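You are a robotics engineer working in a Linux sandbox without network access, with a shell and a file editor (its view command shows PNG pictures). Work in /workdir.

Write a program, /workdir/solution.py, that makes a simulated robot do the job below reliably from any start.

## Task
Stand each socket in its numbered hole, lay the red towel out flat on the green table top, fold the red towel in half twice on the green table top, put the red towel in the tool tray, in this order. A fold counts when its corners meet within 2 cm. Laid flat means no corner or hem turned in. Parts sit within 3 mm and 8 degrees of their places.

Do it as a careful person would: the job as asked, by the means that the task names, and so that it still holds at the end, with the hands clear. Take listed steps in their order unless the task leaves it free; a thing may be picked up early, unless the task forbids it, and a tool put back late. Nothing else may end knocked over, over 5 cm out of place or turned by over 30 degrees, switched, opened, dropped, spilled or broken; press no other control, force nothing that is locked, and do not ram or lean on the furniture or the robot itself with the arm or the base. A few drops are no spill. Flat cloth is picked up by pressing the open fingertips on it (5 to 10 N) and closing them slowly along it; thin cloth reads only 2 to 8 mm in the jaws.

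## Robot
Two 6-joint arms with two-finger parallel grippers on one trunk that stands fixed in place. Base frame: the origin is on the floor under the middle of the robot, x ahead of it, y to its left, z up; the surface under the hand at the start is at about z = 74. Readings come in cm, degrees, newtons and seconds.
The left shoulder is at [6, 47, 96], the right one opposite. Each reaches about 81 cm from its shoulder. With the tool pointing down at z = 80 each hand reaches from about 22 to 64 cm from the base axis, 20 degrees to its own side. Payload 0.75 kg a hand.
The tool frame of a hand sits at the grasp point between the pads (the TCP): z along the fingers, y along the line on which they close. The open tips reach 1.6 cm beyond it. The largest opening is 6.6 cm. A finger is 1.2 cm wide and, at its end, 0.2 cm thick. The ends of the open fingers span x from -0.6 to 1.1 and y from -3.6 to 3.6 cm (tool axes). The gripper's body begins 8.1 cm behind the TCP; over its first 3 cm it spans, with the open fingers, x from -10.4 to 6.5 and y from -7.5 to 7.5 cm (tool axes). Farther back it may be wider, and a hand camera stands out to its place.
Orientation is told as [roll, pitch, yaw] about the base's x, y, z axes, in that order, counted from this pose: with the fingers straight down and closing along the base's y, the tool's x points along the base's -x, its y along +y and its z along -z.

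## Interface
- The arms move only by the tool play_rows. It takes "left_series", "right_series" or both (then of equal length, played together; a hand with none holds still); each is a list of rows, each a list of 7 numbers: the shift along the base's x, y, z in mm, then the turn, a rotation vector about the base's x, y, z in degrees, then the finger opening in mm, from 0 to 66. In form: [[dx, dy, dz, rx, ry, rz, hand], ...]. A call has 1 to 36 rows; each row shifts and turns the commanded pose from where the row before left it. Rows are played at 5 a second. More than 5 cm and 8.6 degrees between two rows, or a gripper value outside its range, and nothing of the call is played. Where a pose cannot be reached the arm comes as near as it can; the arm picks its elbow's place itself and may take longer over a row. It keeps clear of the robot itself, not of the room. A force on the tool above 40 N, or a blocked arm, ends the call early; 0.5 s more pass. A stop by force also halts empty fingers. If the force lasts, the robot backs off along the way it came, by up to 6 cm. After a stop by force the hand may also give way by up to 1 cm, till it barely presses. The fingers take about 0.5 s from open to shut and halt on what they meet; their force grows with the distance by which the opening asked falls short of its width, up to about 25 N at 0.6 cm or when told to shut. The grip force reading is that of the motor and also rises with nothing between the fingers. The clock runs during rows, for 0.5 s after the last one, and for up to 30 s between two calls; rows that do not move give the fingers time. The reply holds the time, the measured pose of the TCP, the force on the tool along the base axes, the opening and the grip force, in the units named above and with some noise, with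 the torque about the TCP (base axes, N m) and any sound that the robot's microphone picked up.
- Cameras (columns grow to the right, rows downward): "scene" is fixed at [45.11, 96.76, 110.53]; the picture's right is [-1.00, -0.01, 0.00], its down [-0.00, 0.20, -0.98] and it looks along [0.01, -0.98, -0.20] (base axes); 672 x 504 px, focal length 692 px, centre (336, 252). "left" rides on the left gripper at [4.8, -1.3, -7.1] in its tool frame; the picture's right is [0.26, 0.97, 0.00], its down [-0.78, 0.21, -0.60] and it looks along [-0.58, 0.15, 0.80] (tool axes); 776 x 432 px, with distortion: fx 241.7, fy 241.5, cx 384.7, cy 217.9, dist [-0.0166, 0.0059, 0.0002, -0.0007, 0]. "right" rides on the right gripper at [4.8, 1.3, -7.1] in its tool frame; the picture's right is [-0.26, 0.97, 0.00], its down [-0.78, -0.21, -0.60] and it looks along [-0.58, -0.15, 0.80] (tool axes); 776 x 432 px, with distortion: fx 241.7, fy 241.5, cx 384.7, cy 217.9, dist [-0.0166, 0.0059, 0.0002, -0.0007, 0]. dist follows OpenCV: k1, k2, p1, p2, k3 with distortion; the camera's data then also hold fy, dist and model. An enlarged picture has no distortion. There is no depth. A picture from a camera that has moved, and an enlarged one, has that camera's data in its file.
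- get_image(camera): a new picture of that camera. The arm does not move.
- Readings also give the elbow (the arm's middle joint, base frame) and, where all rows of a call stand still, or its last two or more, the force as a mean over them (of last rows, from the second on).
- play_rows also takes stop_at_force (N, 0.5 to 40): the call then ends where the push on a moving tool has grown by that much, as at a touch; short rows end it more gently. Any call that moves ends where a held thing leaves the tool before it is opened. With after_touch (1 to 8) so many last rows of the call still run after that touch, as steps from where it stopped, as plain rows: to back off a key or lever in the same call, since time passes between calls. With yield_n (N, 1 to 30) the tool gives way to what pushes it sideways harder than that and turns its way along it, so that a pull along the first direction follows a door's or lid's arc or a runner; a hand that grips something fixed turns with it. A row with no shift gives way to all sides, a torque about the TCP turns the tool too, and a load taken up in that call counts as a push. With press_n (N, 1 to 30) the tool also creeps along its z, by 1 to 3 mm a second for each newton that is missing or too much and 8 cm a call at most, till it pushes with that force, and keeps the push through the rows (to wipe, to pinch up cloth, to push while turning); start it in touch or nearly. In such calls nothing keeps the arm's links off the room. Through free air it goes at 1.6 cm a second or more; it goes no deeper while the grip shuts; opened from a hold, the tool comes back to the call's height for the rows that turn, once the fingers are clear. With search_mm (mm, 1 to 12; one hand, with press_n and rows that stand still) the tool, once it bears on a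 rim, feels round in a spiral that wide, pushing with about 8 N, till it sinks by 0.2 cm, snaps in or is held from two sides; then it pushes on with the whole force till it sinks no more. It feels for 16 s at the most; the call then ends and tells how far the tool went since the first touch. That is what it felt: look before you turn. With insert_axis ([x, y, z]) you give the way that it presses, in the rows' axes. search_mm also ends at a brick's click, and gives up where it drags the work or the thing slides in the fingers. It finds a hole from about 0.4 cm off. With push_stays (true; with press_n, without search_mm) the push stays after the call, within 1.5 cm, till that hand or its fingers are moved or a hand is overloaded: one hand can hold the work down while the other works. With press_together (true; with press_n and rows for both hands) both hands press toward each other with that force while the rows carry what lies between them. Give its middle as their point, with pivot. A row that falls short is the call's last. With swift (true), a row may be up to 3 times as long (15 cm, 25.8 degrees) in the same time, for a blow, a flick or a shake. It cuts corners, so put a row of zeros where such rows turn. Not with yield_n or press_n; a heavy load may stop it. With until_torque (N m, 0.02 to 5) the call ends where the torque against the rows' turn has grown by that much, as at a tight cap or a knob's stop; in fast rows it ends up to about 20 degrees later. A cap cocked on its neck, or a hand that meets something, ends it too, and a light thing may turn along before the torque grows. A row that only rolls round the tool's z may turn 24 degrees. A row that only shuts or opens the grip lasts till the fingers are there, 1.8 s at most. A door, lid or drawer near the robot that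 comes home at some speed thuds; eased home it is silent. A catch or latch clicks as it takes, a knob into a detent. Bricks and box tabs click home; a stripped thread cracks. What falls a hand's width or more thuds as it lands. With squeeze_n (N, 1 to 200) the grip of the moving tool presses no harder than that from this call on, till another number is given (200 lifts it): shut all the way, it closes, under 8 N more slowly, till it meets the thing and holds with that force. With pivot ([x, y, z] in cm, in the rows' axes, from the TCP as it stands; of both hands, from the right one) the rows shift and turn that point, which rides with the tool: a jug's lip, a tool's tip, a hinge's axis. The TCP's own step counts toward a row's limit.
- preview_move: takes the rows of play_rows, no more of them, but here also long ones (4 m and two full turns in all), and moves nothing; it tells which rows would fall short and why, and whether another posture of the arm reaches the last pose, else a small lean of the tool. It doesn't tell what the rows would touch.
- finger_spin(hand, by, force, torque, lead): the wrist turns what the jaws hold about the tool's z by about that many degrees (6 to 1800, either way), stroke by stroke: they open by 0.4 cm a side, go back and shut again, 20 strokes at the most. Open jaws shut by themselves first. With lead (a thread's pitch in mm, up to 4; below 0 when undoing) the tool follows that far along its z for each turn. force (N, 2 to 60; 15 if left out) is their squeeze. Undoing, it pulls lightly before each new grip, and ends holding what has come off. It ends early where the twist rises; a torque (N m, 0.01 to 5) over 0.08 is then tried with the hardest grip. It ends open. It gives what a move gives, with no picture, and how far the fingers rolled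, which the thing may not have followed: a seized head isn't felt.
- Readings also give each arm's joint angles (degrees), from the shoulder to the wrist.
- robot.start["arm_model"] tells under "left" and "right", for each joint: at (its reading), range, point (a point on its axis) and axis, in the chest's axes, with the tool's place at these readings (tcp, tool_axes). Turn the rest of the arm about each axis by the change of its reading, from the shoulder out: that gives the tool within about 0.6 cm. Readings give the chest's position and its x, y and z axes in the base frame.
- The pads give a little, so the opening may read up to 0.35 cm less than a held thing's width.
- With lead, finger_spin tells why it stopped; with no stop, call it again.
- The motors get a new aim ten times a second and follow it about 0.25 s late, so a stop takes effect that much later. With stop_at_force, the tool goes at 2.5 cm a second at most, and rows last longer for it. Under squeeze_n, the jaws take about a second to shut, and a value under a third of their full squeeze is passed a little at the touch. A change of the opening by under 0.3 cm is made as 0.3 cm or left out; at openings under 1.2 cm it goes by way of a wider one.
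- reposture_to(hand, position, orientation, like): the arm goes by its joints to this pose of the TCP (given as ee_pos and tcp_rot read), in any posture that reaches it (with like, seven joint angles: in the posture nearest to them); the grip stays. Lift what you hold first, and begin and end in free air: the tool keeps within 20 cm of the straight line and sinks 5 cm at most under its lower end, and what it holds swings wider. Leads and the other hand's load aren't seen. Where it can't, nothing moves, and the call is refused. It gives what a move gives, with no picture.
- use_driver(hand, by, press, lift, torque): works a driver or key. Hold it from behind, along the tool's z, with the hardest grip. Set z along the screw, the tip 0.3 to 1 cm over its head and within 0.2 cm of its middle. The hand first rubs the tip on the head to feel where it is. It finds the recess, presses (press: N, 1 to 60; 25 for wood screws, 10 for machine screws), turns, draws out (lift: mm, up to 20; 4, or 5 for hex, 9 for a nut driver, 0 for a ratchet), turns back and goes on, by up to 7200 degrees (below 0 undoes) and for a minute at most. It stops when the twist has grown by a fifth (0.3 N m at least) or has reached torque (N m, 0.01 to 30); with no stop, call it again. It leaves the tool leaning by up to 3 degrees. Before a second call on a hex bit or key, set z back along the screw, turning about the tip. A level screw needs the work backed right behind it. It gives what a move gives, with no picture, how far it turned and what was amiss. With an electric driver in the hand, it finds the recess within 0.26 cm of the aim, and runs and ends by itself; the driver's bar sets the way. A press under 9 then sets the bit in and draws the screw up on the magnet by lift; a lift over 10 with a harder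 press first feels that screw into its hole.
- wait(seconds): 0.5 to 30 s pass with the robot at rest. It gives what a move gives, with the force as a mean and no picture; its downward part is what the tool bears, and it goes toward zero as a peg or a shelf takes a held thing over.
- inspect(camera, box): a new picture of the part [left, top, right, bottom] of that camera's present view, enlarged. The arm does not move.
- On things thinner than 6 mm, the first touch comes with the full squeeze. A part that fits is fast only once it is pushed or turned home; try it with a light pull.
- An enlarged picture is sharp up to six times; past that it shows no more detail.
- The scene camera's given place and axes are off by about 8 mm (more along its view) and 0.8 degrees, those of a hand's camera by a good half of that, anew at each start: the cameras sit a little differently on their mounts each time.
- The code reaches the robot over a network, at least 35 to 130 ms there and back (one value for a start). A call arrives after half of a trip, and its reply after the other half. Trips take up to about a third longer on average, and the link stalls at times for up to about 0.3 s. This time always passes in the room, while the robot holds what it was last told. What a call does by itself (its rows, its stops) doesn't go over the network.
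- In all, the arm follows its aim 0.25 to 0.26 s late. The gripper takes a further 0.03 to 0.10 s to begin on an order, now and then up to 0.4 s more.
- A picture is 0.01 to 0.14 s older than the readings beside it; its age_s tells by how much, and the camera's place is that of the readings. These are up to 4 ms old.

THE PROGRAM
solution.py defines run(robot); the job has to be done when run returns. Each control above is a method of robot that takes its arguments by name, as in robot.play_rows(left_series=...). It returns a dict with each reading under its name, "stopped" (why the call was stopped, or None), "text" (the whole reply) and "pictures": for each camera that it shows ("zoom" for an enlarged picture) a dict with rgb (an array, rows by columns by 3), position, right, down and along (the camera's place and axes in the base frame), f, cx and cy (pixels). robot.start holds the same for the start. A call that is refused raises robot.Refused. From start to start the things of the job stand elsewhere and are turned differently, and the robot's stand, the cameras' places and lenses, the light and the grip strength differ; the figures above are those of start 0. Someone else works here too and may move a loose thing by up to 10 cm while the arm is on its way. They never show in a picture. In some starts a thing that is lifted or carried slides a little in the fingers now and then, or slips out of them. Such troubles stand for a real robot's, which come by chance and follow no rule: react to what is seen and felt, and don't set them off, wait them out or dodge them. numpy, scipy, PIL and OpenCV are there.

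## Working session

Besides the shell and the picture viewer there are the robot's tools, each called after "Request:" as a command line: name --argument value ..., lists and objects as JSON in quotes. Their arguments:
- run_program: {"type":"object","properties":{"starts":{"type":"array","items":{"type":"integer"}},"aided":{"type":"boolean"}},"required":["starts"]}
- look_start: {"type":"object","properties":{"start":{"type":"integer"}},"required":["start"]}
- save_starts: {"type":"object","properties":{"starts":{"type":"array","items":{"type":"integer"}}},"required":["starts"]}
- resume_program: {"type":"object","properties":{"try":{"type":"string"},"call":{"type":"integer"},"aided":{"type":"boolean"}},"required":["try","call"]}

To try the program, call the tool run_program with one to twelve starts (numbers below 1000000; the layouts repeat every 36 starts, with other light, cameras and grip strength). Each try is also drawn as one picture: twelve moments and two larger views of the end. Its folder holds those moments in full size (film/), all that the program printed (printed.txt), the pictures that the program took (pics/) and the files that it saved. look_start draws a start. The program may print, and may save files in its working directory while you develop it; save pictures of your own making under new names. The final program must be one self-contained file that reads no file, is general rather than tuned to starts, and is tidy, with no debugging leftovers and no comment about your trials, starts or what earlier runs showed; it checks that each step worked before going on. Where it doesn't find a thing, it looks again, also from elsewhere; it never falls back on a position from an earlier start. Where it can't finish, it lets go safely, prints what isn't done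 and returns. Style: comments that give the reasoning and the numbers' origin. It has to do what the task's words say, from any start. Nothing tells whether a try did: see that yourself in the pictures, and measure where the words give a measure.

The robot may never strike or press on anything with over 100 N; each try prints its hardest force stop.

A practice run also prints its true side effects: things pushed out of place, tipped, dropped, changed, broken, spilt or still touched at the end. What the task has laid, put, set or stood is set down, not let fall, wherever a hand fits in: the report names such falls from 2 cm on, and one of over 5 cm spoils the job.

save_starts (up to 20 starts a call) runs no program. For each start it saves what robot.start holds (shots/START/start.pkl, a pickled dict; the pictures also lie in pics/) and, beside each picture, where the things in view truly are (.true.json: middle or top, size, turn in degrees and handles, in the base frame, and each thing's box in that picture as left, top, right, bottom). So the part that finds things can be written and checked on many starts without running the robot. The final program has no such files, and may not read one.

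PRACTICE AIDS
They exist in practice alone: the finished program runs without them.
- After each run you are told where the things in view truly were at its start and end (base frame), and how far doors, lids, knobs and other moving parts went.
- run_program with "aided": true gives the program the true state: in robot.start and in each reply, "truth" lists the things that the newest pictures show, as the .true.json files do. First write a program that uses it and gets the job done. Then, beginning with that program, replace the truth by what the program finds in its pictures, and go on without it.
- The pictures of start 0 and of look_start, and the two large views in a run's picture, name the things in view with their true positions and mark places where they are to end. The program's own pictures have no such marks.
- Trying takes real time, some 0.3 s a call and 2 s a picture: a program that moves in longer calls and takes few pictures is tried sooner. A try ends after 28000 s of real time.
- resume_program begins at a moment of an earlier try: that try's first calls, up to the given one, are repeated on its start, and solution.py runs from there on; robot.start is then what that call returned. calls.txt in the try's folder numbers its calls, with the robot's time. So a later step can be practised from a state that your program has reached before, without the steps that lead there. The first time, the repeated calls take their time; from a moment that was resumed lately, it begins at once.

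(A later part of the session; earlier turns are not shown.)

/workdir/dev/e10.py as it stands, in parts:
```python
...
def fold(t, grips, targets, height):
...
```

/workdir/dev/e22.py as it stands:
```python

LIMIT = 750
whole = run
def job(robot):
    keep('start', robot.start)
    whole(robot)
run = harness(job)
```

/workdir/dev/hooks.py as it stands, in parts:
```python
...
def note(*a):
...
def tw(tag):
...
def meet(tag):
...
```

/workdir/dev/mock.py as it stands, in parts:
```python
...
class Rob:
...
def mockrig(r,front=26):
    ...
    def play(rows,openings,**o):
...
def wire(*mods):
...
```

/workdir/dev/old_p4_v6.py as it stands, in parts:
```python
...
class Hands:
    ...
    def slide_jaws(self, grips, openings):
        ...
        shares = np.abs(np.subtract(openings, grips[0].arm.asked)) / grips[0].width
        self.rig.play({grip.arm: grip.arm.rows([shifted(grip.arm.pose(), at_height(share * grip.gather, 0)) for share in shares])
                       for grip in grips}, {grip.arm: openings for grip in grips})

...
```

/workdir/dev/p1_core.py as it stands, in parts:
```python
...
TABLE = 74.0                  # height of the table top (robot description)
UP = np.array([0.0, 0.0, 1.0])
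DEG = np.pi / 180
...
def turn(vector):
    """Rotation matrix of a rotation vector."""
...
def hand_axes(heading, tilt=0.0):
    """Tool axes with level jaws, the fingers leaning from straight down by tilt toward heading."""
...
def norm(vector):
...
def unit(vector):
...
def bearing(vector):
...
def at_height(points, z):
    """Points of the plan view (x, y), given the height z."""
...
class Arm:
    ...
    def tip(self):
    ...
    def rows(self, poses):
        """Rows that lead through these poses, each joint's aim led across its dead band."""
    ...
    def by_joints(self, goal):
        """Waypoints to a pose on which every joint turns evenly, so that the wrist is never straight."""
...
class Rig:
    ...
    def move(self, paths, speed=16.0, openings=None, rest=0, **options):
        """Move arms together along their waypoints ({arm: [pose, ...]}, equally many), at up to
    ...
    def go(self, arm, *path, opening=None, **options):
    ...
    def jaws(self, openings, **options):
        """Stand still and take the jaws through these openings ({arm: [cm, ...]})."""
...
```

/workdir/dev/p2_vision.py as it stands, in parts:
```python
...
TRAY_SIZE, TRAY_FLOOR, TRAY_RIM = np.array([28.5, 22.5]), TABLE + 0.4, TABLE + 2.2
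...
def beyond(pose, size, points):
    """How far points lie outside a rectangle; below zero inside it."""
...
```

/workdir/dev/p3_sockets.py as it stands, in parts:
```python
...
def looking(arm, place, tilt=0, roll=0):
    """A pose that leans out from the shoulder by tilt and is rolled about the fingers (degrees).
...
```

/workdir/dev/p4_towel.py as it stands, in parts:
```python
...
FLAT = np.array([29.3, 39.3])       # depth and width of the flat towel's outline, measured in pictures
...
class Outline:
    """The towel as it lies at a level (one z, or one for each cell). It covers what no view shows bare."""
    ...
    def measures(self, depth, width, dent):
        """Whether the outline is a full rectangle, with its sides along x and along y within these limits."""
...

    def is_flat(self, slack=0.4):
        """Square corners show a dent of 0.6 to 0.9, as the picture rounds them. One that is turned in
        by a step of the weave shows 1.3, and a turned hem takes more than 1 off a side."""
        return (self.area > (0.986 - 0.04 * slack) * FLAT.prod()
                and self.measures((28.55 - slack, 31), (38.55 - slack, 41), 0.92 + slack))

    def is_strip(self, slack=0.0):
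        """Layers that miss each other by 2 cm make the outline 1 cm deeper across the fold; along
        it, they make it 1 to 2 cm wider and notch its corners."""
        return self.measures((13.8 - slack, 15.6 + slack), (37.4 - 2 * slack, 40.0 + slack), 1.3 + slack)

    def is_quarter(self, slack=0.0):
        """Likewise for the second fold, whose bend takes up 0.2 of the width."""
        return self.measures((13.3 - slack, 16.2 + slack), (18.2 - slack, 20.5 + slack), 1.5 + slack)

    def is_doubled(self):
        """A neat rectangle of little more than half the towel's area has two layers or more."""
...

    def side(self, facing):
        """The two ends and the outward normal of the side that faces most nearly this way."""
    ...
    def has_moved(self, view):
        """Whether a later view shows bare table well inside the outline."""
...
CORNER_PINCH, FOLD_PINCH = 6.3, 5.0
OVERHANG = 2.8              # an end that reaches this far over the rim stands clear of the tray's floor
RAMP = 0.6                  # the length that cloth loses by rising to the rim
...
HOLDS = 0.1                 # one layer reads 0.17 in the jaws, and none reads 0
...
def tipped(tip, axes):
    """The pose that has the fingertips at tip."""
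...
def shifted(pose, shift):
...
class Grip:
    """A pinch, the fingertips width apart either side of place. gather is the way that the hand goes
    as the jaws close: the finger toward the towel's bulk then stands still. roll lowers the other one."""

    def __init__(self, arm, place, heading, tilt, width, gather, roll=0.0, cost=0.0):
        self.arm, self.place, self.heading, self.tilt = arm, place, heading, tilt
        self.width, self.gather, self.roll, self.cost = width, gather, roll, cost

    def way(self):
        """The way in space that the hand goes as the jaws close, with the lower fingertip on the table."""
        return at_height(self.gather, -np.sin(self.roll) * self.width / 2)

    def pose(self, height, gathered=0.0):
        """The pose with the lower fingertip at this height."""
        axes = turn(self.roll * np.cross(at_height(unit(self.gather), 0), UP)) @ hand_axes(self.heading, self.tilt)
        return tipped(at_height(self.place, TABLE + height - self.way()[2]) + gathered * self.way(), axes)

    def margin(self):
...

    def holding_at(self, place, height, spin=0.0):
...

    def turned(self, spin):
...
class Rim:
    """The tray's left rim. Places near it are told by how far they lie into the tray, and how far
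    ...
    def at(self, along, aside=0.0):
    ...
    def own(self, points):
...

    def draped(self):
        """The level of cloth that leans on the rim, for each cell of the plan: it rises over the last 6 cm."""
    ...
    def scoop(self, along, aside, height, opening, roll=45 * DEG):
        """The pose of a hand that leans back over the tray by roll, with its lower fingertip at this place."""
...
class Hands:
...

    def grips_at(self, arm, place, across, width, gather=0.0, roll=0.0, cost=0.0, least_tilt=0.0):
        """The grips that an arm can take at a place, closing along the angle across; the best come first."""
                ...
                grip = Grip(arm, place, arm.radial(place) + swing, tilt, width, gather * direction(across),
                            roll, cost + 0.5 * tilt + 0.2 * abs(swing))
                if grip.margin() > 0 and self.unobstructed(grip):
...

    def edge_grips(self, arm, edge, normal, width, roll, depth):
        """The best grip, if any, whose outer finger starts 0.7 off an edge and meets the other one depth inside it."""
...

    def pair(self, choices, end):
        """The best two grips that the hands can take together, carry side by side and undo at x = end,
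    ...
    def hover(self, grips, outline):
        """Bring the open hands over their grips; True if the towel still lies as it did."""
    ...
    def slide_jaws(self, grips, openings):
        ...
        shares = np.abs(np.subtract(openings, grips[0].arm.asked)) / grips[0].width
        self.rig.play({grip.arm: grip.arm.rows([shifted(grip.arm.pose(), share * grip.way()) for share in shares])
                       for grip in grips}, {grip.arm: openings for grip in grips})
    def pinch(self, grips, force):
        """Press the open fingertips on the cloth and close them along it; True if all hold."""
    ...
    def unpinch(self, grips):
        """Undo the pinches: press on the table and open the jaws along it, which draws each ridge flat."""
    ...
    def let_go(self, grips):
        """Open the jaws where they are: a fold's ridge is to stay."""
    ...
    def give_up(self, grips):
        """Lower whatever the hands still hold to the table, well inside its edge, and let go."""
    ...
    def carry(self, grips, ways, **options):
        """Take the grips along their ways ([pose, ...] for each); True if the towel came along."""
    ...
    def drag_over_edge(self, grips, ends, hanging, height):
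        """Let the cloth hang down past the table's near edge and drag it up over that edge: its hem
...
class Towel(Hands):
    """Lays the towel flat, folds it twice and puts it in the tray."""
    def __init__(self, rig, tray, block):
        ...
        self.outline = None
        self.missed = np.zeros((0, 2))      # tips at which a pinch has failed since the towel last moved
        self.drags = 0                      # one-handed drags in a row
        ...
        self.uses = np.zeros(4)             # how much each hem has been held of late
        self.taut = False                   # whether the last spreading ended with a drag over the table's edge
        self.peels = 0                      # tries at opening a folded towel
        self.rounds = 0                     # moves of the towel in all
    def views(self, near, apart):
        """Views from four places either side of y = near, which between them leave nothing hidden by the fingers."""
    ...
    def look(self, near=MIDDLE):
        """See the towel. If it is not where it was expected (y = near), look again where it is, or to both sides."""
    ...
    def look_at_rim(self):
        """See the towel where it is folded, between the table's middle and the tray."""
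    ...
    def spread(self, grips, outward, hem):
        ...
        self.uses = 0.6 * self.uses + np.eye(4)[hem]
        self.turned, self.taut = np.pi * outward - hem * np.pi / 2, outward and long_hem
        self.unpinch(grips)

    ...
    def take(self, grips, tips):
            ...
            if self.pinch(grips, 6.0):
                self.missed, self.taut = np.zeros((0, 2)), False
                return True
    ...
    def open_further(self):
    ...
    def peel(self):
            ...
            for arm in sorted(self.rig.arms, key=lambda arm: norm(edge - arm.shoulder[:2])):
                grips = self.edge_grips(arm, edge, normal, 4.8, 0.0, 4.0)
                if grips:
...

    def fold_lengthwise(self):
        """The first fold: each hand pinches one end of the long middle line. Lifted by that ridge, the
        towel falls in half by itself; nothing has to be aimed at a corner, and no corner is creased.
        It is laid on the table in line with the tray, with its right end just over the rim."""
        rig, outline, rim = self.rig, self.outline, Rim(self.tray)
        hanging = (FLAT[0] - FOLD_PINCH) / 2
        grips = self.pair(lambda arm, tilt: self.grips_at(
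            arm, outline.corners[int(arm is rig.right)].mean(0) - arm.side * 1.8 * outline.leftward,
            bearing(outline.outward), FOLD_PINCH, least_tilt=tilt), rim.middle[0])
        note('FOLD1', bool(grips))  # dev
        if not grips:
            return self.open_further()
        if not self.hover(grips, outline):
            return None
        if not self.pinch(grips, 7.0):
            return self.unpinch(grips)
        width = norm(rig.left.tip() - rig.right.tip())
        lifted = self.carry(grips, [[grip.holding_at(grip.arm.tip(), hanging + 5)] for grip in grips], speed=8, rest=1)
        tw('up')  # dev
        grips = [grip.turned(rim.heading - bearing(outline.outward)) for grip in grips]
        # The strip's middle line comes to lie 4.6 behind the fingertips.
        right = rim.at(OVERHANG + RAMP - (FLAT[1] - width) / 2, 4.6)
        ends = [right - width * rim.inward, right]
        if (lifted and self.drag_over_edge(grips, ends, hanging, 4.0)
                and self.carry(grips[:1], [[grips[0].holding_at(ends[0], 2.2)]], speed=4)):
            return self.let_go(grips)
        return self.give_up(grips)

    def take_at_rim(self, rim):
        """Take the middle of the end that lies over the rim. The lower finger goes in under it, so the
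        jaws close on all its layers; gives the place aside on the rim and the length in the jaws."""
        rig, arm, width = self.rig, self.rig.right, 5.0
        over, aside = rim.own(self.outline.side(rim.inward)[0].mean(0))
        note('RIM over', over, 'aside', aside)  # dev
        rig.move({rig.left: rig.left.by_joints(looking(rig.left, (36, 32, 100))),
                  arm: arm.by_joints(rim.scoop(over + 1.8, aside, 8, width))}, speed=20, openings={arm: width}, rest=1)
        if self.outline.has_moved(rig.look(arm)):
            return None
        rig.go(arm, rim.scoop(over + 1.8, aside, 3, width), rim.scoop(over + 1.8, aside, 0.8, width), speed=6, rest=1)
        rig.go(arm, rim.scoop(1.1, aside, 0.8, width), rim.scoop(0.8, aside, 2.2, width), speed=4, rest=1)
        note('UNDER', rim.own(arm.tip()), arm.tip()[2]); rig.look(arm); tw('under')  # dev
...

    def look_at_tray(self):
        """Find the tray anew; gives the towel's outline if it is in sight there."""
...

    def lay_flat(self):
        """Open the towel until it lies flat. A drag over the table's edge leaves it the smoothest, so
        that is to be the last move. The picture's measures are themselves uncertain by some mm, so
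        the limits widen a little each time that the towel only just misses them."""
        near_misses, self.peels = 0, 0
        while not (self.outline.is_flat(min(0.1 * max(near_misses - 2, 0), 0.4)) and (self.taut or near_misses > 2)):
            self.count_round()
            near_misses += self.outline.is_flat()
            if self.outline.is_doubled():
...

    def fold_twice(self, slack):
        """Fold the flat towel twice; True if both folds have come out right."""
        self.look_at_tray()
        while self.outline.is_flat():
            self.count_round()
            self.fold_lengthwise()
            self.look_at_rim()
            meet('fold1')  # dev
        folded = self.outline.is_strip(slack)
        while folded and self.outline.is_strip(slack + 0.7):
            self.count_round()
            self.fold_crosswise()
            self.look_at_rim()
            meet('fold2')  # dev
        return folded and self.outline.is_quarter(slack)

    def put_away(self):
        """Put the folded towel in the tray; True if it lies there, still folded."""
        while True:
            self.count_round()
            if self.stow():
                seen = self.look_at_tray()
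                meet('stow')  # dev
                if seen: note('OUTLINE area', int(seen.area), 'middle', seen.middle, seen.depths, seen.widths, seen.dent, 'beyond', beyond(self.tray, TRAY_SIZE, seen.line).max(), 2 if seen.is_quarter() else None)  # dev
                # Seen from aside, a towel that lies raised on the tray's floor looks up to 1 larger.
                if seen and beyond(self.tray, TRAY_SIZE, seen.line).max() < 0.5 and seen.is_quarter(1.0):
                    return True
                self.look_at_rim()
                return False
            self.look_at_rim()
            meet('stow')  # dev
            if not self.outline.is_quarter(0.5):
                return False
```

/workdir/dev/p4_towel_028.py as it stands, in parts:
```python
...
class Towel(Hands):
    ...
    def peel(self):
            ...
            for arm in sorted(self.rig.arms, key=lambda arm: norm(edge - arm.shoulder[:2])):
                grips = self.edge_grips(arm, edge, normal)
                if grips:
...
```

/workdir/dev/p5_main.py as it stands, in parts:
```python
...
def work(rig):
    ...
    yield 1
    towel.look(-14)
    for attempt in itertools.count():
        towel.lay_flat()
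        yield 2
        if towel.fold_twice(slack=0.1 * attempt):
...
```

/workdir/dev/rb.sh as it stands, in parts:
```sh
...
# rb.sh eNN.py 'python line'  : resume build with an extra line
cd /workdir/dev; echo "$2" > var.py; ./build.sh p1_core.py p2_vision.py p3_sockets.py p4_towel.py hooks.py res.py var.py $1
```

```bash
cd /workdir/dev && cp p4_towel.py p4_towel_055.py && python3 - <<'E'
s=open('p4_towel.py').read()
def rep(a,b):
    global s
    assert s.count(a)==1,(s.count(a),a); s=s.replace(a,b)
def block(a,b,new):
    global s
    i=s.index(a); j=s.index(b,i); s=s[:i]+new+s[j:]
block("    def is_flat(self","    def is_doubled",'''    def is_flat(self, slack=0.4):
        """Square corners show a dent of 0.3 to 0.9, as the picture rounds them. One that is turned in
        by a step of the weave shows more, and a turned hem takes more than 1 off a side."""
        return (self.area > (0.973 - 0.03 * slack) * FLAT.prod()
                and self.measures((28.45 - slack, 31), (38.45 - slack, 41), 0.88 + slack))

    def is_strip(self, slack=0.0):
        """Layers that miss each other by 2 cm make the outline 1 cm deeper across the fold; along
        it, they make it 1 to 2 cm wider and notch its corners."""
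        return self.measures((13.8 - slack, 15.6 + slack), (37.4 - 2 * slack, 40.2 + slack), 1.4 + slack)

    def is_quarter(self, slack=0.0):
        """Likewise for the second fold, whose bend takes up 0.2 of the width."""
        return self.measures((13.3 - slack, 16.4 + slack), (17.6 - slack, 20.2 + slack), 1.6 + slack)

''')
rep("        self.taut = False                   # whether the last spreading ended with a drag over the table's edge\n","")
rep("        self.turned, self.taut = np.pi * outward - hem * np.pi / 2, outward and long_hem\n","        self.turned = np.pi * outward - hem * np.pi / 2\n")
rep("self.missed, self.taut = np.zeros((0, 2)), False","self.missed = np.zeros((0, 2))")
block("    def lay_flat(self):","            self.count_round()\n            near_misses",'''    def lay_flat(self):
        """Open the towel until it lies flat. The picture's measures are themselves uncertain by some mm,
        so the limits widen a little each time that the towel only just misses them."""
        near_misses, self.peels = 0, 0
        while not self.outline.is_flat(min(0.05 * max(near_misses - 1, 0), 0.4)):
''')
# no rolled grips any more
rep('''    as the jaws close: the finger toward the towel's bulk then stands still. roll lowers the other one."""

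    def __init__(self, arm, place, heading, tilt, width, gather, roll=0.0, cost=0.0):
        self.arm, self.place, self.heading, self.tilt = arm, place, heading, tilt
        self.width, self.gather, self.roll, self.cost = width, gather, roll, cost

    def way(self):
        """The way in space that the hand goes as the jaws close, with the lower fingertip on the table."""
        return at_height(self.gather, -np.sin(self.roll) * self.width / 2)

    def pose(self, height, gathered=0.0):
        """The pose with the lower fingertip at this height."""
        axes = turn(self.roll * np.cross(at_height(unit(self.gather), 0), UP)) @ hand_axes(self.heading, self.tilt)
        return tipped(at_height(self.place, TABLE + height - self.way()[2]) + gathered * self.way(), axes)
''','''    as the jaws close: the finger toward the towel's bulk then stands still."""

    def __init__(self, arm, place, heading, tilt=0.0, width=0.0, gather=(0.0, 0.0), cost=0.0):
        self.arm, self.place, self.heading, self.tilt = arm, place, heading, tilt
        self.width, self.gather, self.cost = width, np.array(gather), cost

    def pose(self, height, gathered=0.0):
        """The pose with the fingertips at this height."""
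        return tipped(at_height(self.place + gathered * self.gather, TABLE + height), hand_axes(self.heading, self.tilt))
''')
rep("share * grip.way())","at_height(share * grip.gather, 0))")
rep("def grips_at(self, arm, place, across, width, gather=0.0, roll=0.0, cost=0.0, least_tilt=0.0):","def grips_at(self, arm, place, across, width, gather=0.0, cost=0.0, least_tilt=0.0):")
rep("                            roll, cost + 0.5 * tilt","                            cost + 0.5 * tilt")
block("    def edge_grips(self","    def pair(self",'''    def edge_grips(self, arm, edge, normal):
        """The best grip, if any, whose outer finger starts on the table 0.7 off an edge and goes in by 4.7.
        It rides over the lower layers' edges and catches the upper one."""
        return self.grips_at(arm, edge - 1.7 * normal, bearing(-normal), 4.8, 2.3)[:1]

''')
rep("self.edge_grips(arm, edge, normal, 4.8, 0.0, 4.0)","self.edge_grips(arm, edge, normal)")
block("    def fold_lengthwise(self):","    def look_at_tray(self):",'''    def fold_lengthwise(self):
        """The first fold: each hand pinches one end of the long middle line. Lifted by that ridge, the
        towel falls in half by itself; nothing has to be aimed at a corner, and no corner is creased.
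        It is laid on the table in line with the tray, its right end just over the rim; True if so."""
        rig, outline, rim = self.rig, self.outline, Rim(self.tray)
        hanging = (FLAT[0] - FOLD_PINCH) / 2
        grips = self.pair(lambda arm, tilt: self.grips_at(
            arm, outline.corners[int(arm is rig.right)].mean(0) - arm.side * 1.8 * outline.leftward,
            bearing(outline.outward), FOLD_PINCH, least_tilt=tilt), rim.middle[0])
        note('FOLD1', bool(grips))  # dev
        if not grips:
            return self.open_further()
        if not self.hover(grips, outline):
            return False
        if not self.pinch(grips, 7.0):
            return self.unpinch(grips)
        width = norm(rig.left.tip() - rig.right.tip())
        lifted = self.carry(grips, [[grip.holding_at(grip.arm.tip(), hanging + 5)] for grip in grips], speed=8, rest=1)
        tw('up')  # dev
        grips = [grip.turned(rim.heading - bearing(outline.outward)) for grip in grips]
        # The strip's middle line comes to lie 4.6 behind the fingertips.
        right = rim.at(OVERHANG + RAMP - (FLAT[1] - width) / 2, 4.6)
        ends = [right - width * rim.inward, right]
        if not (lifted and self.drag_over_edge(grips, ends, hanging, 4.0)
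                and self.carry(grips[:1], [[grips[0].holding_at(ends[0], 2.2)]], speed=4)):
            return self.give_up(grips)
        self.let_go(grips)
        return True

    def take_at_rim(self, rim):
        """Take the middle of the end that lies over the rim. The lower finger goes in under it, so the
        jaws close on all its layers; gives the place aside on the rim and the length in the jaws."""
        rig, arm, width = self.rig, self.rig.right, 5.0
        over, aside = rim.overhang(self.outline)
        note('RIM over', over, 'aside', aside)  # dev
        rig.move({rig.left: rig.left.by_joints(looking(rig.left, (36, 32, 100))),
                  arm: arm.by_joints(rim.scoop(over + 1.8, aside, 8, width))}, speed=20, openings={arm: width}, rest=1)
        if self.outline.has_moved(rig.look(arm)):
            note('HOVER moved')  # dev
            return None
        rig.go(arm, rim.scoop(over + 1.8, aside, 3, width), rim.scoop(over + 1.8, aside, 0.8, width), speed=6, rest=1)
        rig.go(arm, rim.scoop(1.1, aside, 0.8, width), rim.scoop(0.8, aside, 2.2, width), speed=4, rest=1)
        note('UNDER', rim.own(arm.tip()), arm.tip()[2]); rig.look(arm); tw('under')  # dev
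        self.scoop_jaws(rim, 0.8, aside, 2.4, [3.5, 2.0, 0.5, 0.0, 0.0, 0.0])
        note('TAKEN', rim.own(arm.tip()), arm.tip()[2], arm.opening, arm.squeeze); rig.look(arm); tw('taken')  # dev
        if arm.opening < HOLDS:
            return self.leave_at_rim(rim, 0.8, aside)
        return aside, over - rim.own(arm.tip())[0]

    def scoop_jaws(self, rim, along, aside, height, openings):
        """Take the right hand's jaws through openings, with the lower fingertip standing still."""
        arm = self.rig.right
        self.rig.play({arm: arm.rows([rim.scoop(along, aside, height, opening) for opening in openings])}, {arm: openings})

    def leave_at_rim(self, rim, along, aside):
        """Open the jaws, and draw the lower finger out from under the end that lies over the rim."""
        self.scoop_jaws(rim, along, aside, 3.0, [1.5, 3.0, 3.0])
        self.rig.go(self.rig.right, rim.scoop(along + 3.5, aside, 3.0, 3.0), rim.scoop(along + 5, aside, 10, 3.0), speed=6)
        tw('left')  # dev

    def fold_crosswise(self):
        """The second fold. The right hand lifts the strip by its right end and lays it out to the left,
        till the other end just lies over the rim; then it brings its own end back onto that one, on an
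        arc flat enough to leave the lower half at rest."""
        rig, arm, rim = self.rig, self.rig.right, Rim(self.tray)
        taken = self.take_at_rim(rim)
        if not taken:
            return None
        aside, held = taken
        length, grip = FLAT[1] - held, Grip(arm, rim.at(0, aside), rim.heading)

        def through(*stops, **options):
            """Each stop is a way along, a height and the hand's roll in degrees."""
            return self.carry([grip], [[rim.scoop(along, aside, height, 0, roll * DEG) if roll else
                                        grip.holding_at(rim.at(along, aside), height) for along, height, roll in stops]], **options)

        far = OVERHANG + RAMP - length
        if not (through((0, 6, 45), (-4, 20, 0), (-8, length + 4, 0), (9, length + 4, 0), speed=12, rest=4)
                and through((2, length - 2.5, 0), (far / 2, length / 2, 0), (far + 3, 4.5, 0), (far, 2.5, 0), speed=9, rest=1)):
            return self.give_up([grip])
        note('LAID', rim.own(arm.tip()), arm.tip()[2], far); tw('laid')  # dev
        start, end = rim.own(arm.tip())[0], OVERHANG + 0.7 - held
        span = end - start
        if not through((start + 0.08 * span, 9, 0), (start + span / 4, 0.325 * span, 0), (start + span / 2, 0.425 * span, 0), speed=8):
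            return self.give_up([grip])
        rig.look(arm); tw('top')  # dev
        if not (through((end - span / 4, 0.275 * span + 1.5, 25), (end - 0.1 * span, 7, 40), (end - 1, 4.6, 45), speed=8)
                and through((end, 3.0, 45), speed=4, rest=1)):
            return self.give_up([grip])
        note('ARC', rim.own(arm.tip()), arm.tip()[2], end); tw('down')  # dev
        return self.leave_at_rim(rim, end, aside)

    # ------------------------------------------------------------ into the tray

    def stow(self):
        """Take the folded towel by its four hems and draw it in over the rim; True if it has come so far.
        The jaws keep the hems together: drawn by its bend, the towel would unroll by a step of the weave."""
        rig, arm, rim = self.rig, self.rig.right, Rim(self.tray)
        taken = self.take_at_rim(rim)
        if not taken:
            return False
        aside, held = taken
        # The bend is to lie 1 to 3 inside the rim. The hems fall 1 farther than they are held.
        end = min((rim.length + FLAT[1] / 2) / 2, 22.5) - held - 1
        # The hand stands up as far as the wall makes it; 16 back from the fingertips it is 7.5 to a side.
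        roll = min(np.arcsin((rim.at(end)[1] - rig.wall - 9) / 16), 30 * DEG)
        rig.go(arm, rim.scoop(3, aside, 4.5, 0), rim.scoop(end / 2, aside / 2, 5, 0, 30 * DEG), rim.scoop(end - 1, 0, 3.4, 0, roll), speed=7)
        note('TRAY', TRUTH.get('tool tray', {}).get('centre'))  # dev
        rig.go(arm, rim.scoop(end, 0, 1.9, 0, roll), speed=4, rest=1)
        note('STOWED', arm.tip(), arm.opening, roll / DEG, TRUTH.get('tool tray', {}).get('centre')); tw('down')  # dev
        rig.jaws({arm: [1.5, 3.0]})
        rig.go(arm, shifted(arm.pose(), at_height(0.8 * rim.inward, 2.5)), shifted(arm.pose(), 10 * UP), speed=6)
        tw('left')  # dev
        return True

''')
rep('''    def draped(self):''','''    def overhang(self, outline):
        """The place of the middle of an outline's right end."""
        return self.own(outline.side(self.inward)[0].mean(0))

    def bears(self, outline):
        """Whether an outline's right end lies so over the rim that a finger can get under it."""
        over, aside = self.overhang(outline)
        return 1.3 < over < 6 and abs(aside) < 4 and outline.side(self.inward)[1] @ self.inward > np.cos(12 * DEG)

    def draped(self):''')
block("    def fold_twice(self, slack):","@@@@",'') if False else None
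i=s.index("    def fold_twice(self, slack):")
s=s[:i]+'''    def fold_twice(self, slack):
        """Fold the flat towel twice; True if both folds have come out right."""
        self.look_at_tray()
        rim = Rim(self.tray)
        while self.outline.is_flat():
            self.count_round()
            if self.fold_lengthwise():
                self.look_at_rim()
            else:
                self.look()
            meet('fold1')  # dev
        folded = self.outline.is_strip(slack)
        while folded and self.outline.is_strip(slack + 0.7) and rim.bears(self.outline):
            self.count_round()
            self.fold_crosswise()
            self.look_at_rim()
            meet('fold2')  # dev
        return folded and self.outline.is_quarter(slack)

    def put_away(self):
        """Put the folded towel in the tray; True if it lies there, still folded."""
        while self.outline.is_quarter(1.0) and Rim(self.tray).bears(self.outline):
            self.count_round()
            if self.stow():
                seen = self.look_at_tray()
                meet('stow')  # dev
                if seen: note('OUTLINE area', int(seen.area), 'middle', seen.middle, seen.depths, seen.widths, seen.dent, 'beyond', beyond(self.tray, TRAY_SIZE, seen.line).max(), 2 if seen.is_quarter() else None)  # dev
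                # Seen from aside, a towel that lies raised on the tray's floor looks up to 1.3 larger.
                if seen and beyond(self.tray, TRAY_SIZE, seen.line).max() < 0.5 and seen.is_quarter(1.3):
                    return True
            self.look_at_rim()
            meet('stow')  # dev
        return False
'''
open('p4_towel.py','w').write(s)
m=open('p5_main.py').read()
m=m.replace('''    towel.look(-14)
    for attempt in itertools.count():
        towel.lay_flat()''','''    for attempt in itertools.count():
        towel.look(-14)
        towel.lay_flat()''')
open('p5_main.py','w').write(m)
E
grep -n "roll\|\.way()" p4_towel.py | cut -c1-140; cat x7.py | head -40; cat mock.py | head -60
```

```text
31:        for a, b in zip(corners, np.roll(corners, -1, 0)):
36:        meets = np.cross(np.roll(sides, 1, 0), sides)
90:        ahead, behind = (unit(np.roll(self.line, k, 0) - self.line) for k in (-steps, steps))
187:def reaching_look(arm, place, roll):
189:    poses = [looking(arm, place, tilt, roll) for tilt in range(-5, 65, 5)]
255:    def scoop(self, along, aside, height, opening, roll=45 * DEG):
256:        """The pose of a hand that leans back over the tray by roll, with its lower fingertip at this place."""
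257:        axes = about_z(self.heading) @ turn([roll, 0, 0]) @ hand_axes(0)
500:        for x, y, roll in ((43, apart, 30), (38, apart - 1, -30)):
501:            poses = {arm: reaching_look(arm, (x, near + arm.side * y, 105), arm.side * roll) for arm in rig.arms}
654:        for facing in np.roll([(0, -1), (0, 1), (-1, 0), (1, 0)], -self.peels, axis=0):
743:            """Each stop is a way along, a height and the hand's roll in degrees."""
744:            return self.carry([grip], [[rim.scoop(along, aside, height, 0, roll * DEG) if roll else
745:                                        grip.holding_at(rim.at(along, aside), height) for along, height, roll in stops]], **options)
767:        The jaws keep the hems together: drawn by its bend, the towel would unroll by a step of the weave."""
776:        roll = min(np.arcsin((rim.at(end)[1] - rig.wall - 9) / 16), 30 * DEG)
777:        rig.go(arm, rim.scoop(3, aside, 4.5, 0), rim.scoop(end / 2, aside / 2, 5, 0, 30 * DEG), rim.scoop(end - 1, 0, 3.4, 0, roll), spe
779:        rig.go(arm, rim.scoop(end, 0, 1.9, 0, roll), speed=4, rest=1)
780:        note('STOWED', arm.tip(), arm.opening, roll / DEG, TRUTH.get('tool tray', {}).get('centre')); tw('down')  # dev
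from mock import *
import time, p3_sockets
wire(p4_towel); p4_towel.meet=lambda t:None
for name in sys.argv[1:]:
  for front in (26,31):
    r=Run(name); rig=mockrig(r,front)
    for a in rig.arms: a.squeeze=25
    t=Towel(rig,np.array([40,-47,1.57]),np.array([70,-45,1.0,76.6]))
    def home(): rig.move({arm: arm.by_joints(reaching_look(arm, (38, arm.side * 15, 105), arm.side * -30)) for arm in rig.arms})
    home(); t.look=lambda *a: home(); t.stretch=lambda g: 21.0
    Outline.has_moved=lambda s,v: False
    def re_(before,forward):
        arm=rig.right; p=reaching(arm, at_height(before - 4.5 * forward, 100), bearing(-forward), 0); rig.go(arm,*arm.by_joints(p)); print('look',p[1][:,2], arm.camera(arm.read)[0], before, 'gap', rig.hand_gap(rig.left.pose(),rig.right.pose()))
        rig.go(arm, *arm.by_joints(looking(arm, (36, -40, 104)))); return before-2*forward
    t.right_end=re_; t.hem_stays=lambda a,o,k=[0]: k.__setitem__(0,k[0]+1) or k[0]==1
    for c,v in outlines(r):
        hooks.TRUTH.update(r.truth[c]); t0=time.time(); t.outline=o=Outline(v); print('--',name,front,c,int(o.area),o.depths,o.widths,'%.1f'%o.dent,o.is_flat(0),o.is_strip(),o.is_quarter(),o.is_doubled()); rig.n=0
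        if o.is_strip():
            o.corners=o.corners+[front-rig.front+ (front-26),7-o.middle[1]]
            t.fold_crosswise(TWO_HEMS[0]); home(); t.fold_crosswise(TWO_HEMS[0]); home()
        elif o.is_quarter(2):
            for t.tray in (np.array([40,-47,1.57]),np.array([43,-46,0.]),np.array([47.4,-46.9,3.1])):
                print(t.stow(FOUR_HEMS[0]),rig.right.tip()); home()
            t.peel()
            break
        home()
from t_out import *
import p4_towel, hooks, sys
np.set_printoptions(precision=1,suppress=True,linewidth=200)
class Rob:
    last={'left_gripper_force':0,'right_gripper_force':0}
    def get_image(s,**k): pass
def mockrig(r,front=26):
    rig=r.rig; rig.front=front; rig.wall=-63.6; rig.robot=Rob(); rig.n=0
    def play(rows,openings,**o):
        for arm in rows:
            aim=rows[arm][-1][1]
            for st,a in rows[arm]:
                assert norm(st[:3])<=50 and norm(st[3:])<=8.6,(arm.name,st)
                if a is not None:
                    m=arm.margin(arm.forward(a[0]+arm.errors[:6]))
                    if m<-3*DEG: print('   margin',arm.name,m/DEG,arm.forward(a[0])[0]); break
            if aim is not None: arm.read,arm.lead=aim
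            arm.asked=openings[arm][-1]; arm.opening=max(arm.asked,0.25)
        rig.n+=len(rows[arm])/5+0.6
        g=rig.hand_gap(rig.left.pose(),rig.right.pose())
        if g<2: print('   gap',g)
        return True
    rig.play=play; rig.look=lambda arm: None
    return rig
def wire(*mods):
    for m in mods:
        for k in ('keep','tw','label','CLOCK'): setattr(m,k,getattr(hooks,k))
        m.note=lambda *a: print(*['%.2f'%x if isinstance(x,float) else x for x in a])
    hooks.note=lambda *a: None
```

```bash
cd /workdir/dev && sed -i 's/LIMIT = 750/LIMIT = 620/' e22.py && ./build.sh p1_core.py p2_vision.py p3_sockets.py p4_towel.py hooks.py p5_main.py e22.py && cat > x12.py <<'E'
from mock import *
wire(p4_towel); p4_towel.meet=lambda t:None; p4_towel.TRUTH={}
r=Run('055_start138'); rig=mockrig(r,26)
for a in rig.arms: a.squeeze=25
t=Towel(rig,np.array([40.1,-48.1,1.57]),np.array([70,-45,1.0,76.6])); Outline.has_moved=lambda s,v: False
O=outlines(r); rim=Rim(t.tray); t.stretch=lambda g: 35.0
def home(): t.views(1,16)
t.outline=Outline(O[0][1]); print(t.outline.is_flat(0)); home(); print(t.fold_lengthwise()); home(); t.open_further(); home()
t.outline=Outline(O[1][1],rim.draped()); print(t.outline.is_strip(),rim.bears(t.outline)); t.fold_crosswise(); home(); t.peel(); home()
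t.outline=Outline(O[2][1],rim.draped()); print(t.outline.is_quarter(),rim.bears(t.outline)); print(t.stow()); home(); t.peel()
E
python3 x12.py 2>&1 | cut -c1-150 | tail -32
```

```text
2465 lines
True
FOLD1 True
pinch ('left', -91, 0, 0.25, 0.25, 25) ('right', 88, 0, 0.25, 0.25, 25) 7.00 [(0.25, 25)] [(0.25, 25)]
True
CHOSEN 5.55 [ 29.2 -15.6] 0.21 None [30.6 23. ] 0.12 None best 5.55 hem 0 [0. 0. 0. 0.]
pinch ('left', 44, 0, 0.25, 0.25, 25) ('right', 132, 0, 0.25, 0.25, 25) 6.00 [(0.25, 25)] [(0.25, 25)]
spread False 2 47 135
eased 35.00 46.17 0.25 0.25
True True
RIM over 2.65 aside -0.17
UNDER [-1.  -0.2] 77.97
TAKEN [ 0.8 -0.2] 76.40 0.25 25
LAID [-34.1  -0.2] 76.50 -34.05
ARC [ 1.7 -0.2] 77.00 1.65
PEEL left [0 1] [36.2  2.5]
pinch ('left', -1, 0, 0.25, 0.25, 25) 4.00 [(0.25, 25)]
TRAIL left
True True
RIM over 2.70 aside 0.12
UNDER [-1.   0.1] 77.97
TAKEN [0.8 0.1] 76.40 0.25 25
TRAY None
STOWED [ 40.1 -53.5  75.9] 0.25 4.12 None
True
PEEL right [-1  0] [ 32.6 -20.4]
pinch ('right', 89, 0, 0.25, 0.25, 25) 4.00 [(0.25, 25)]
TRAIL right
```

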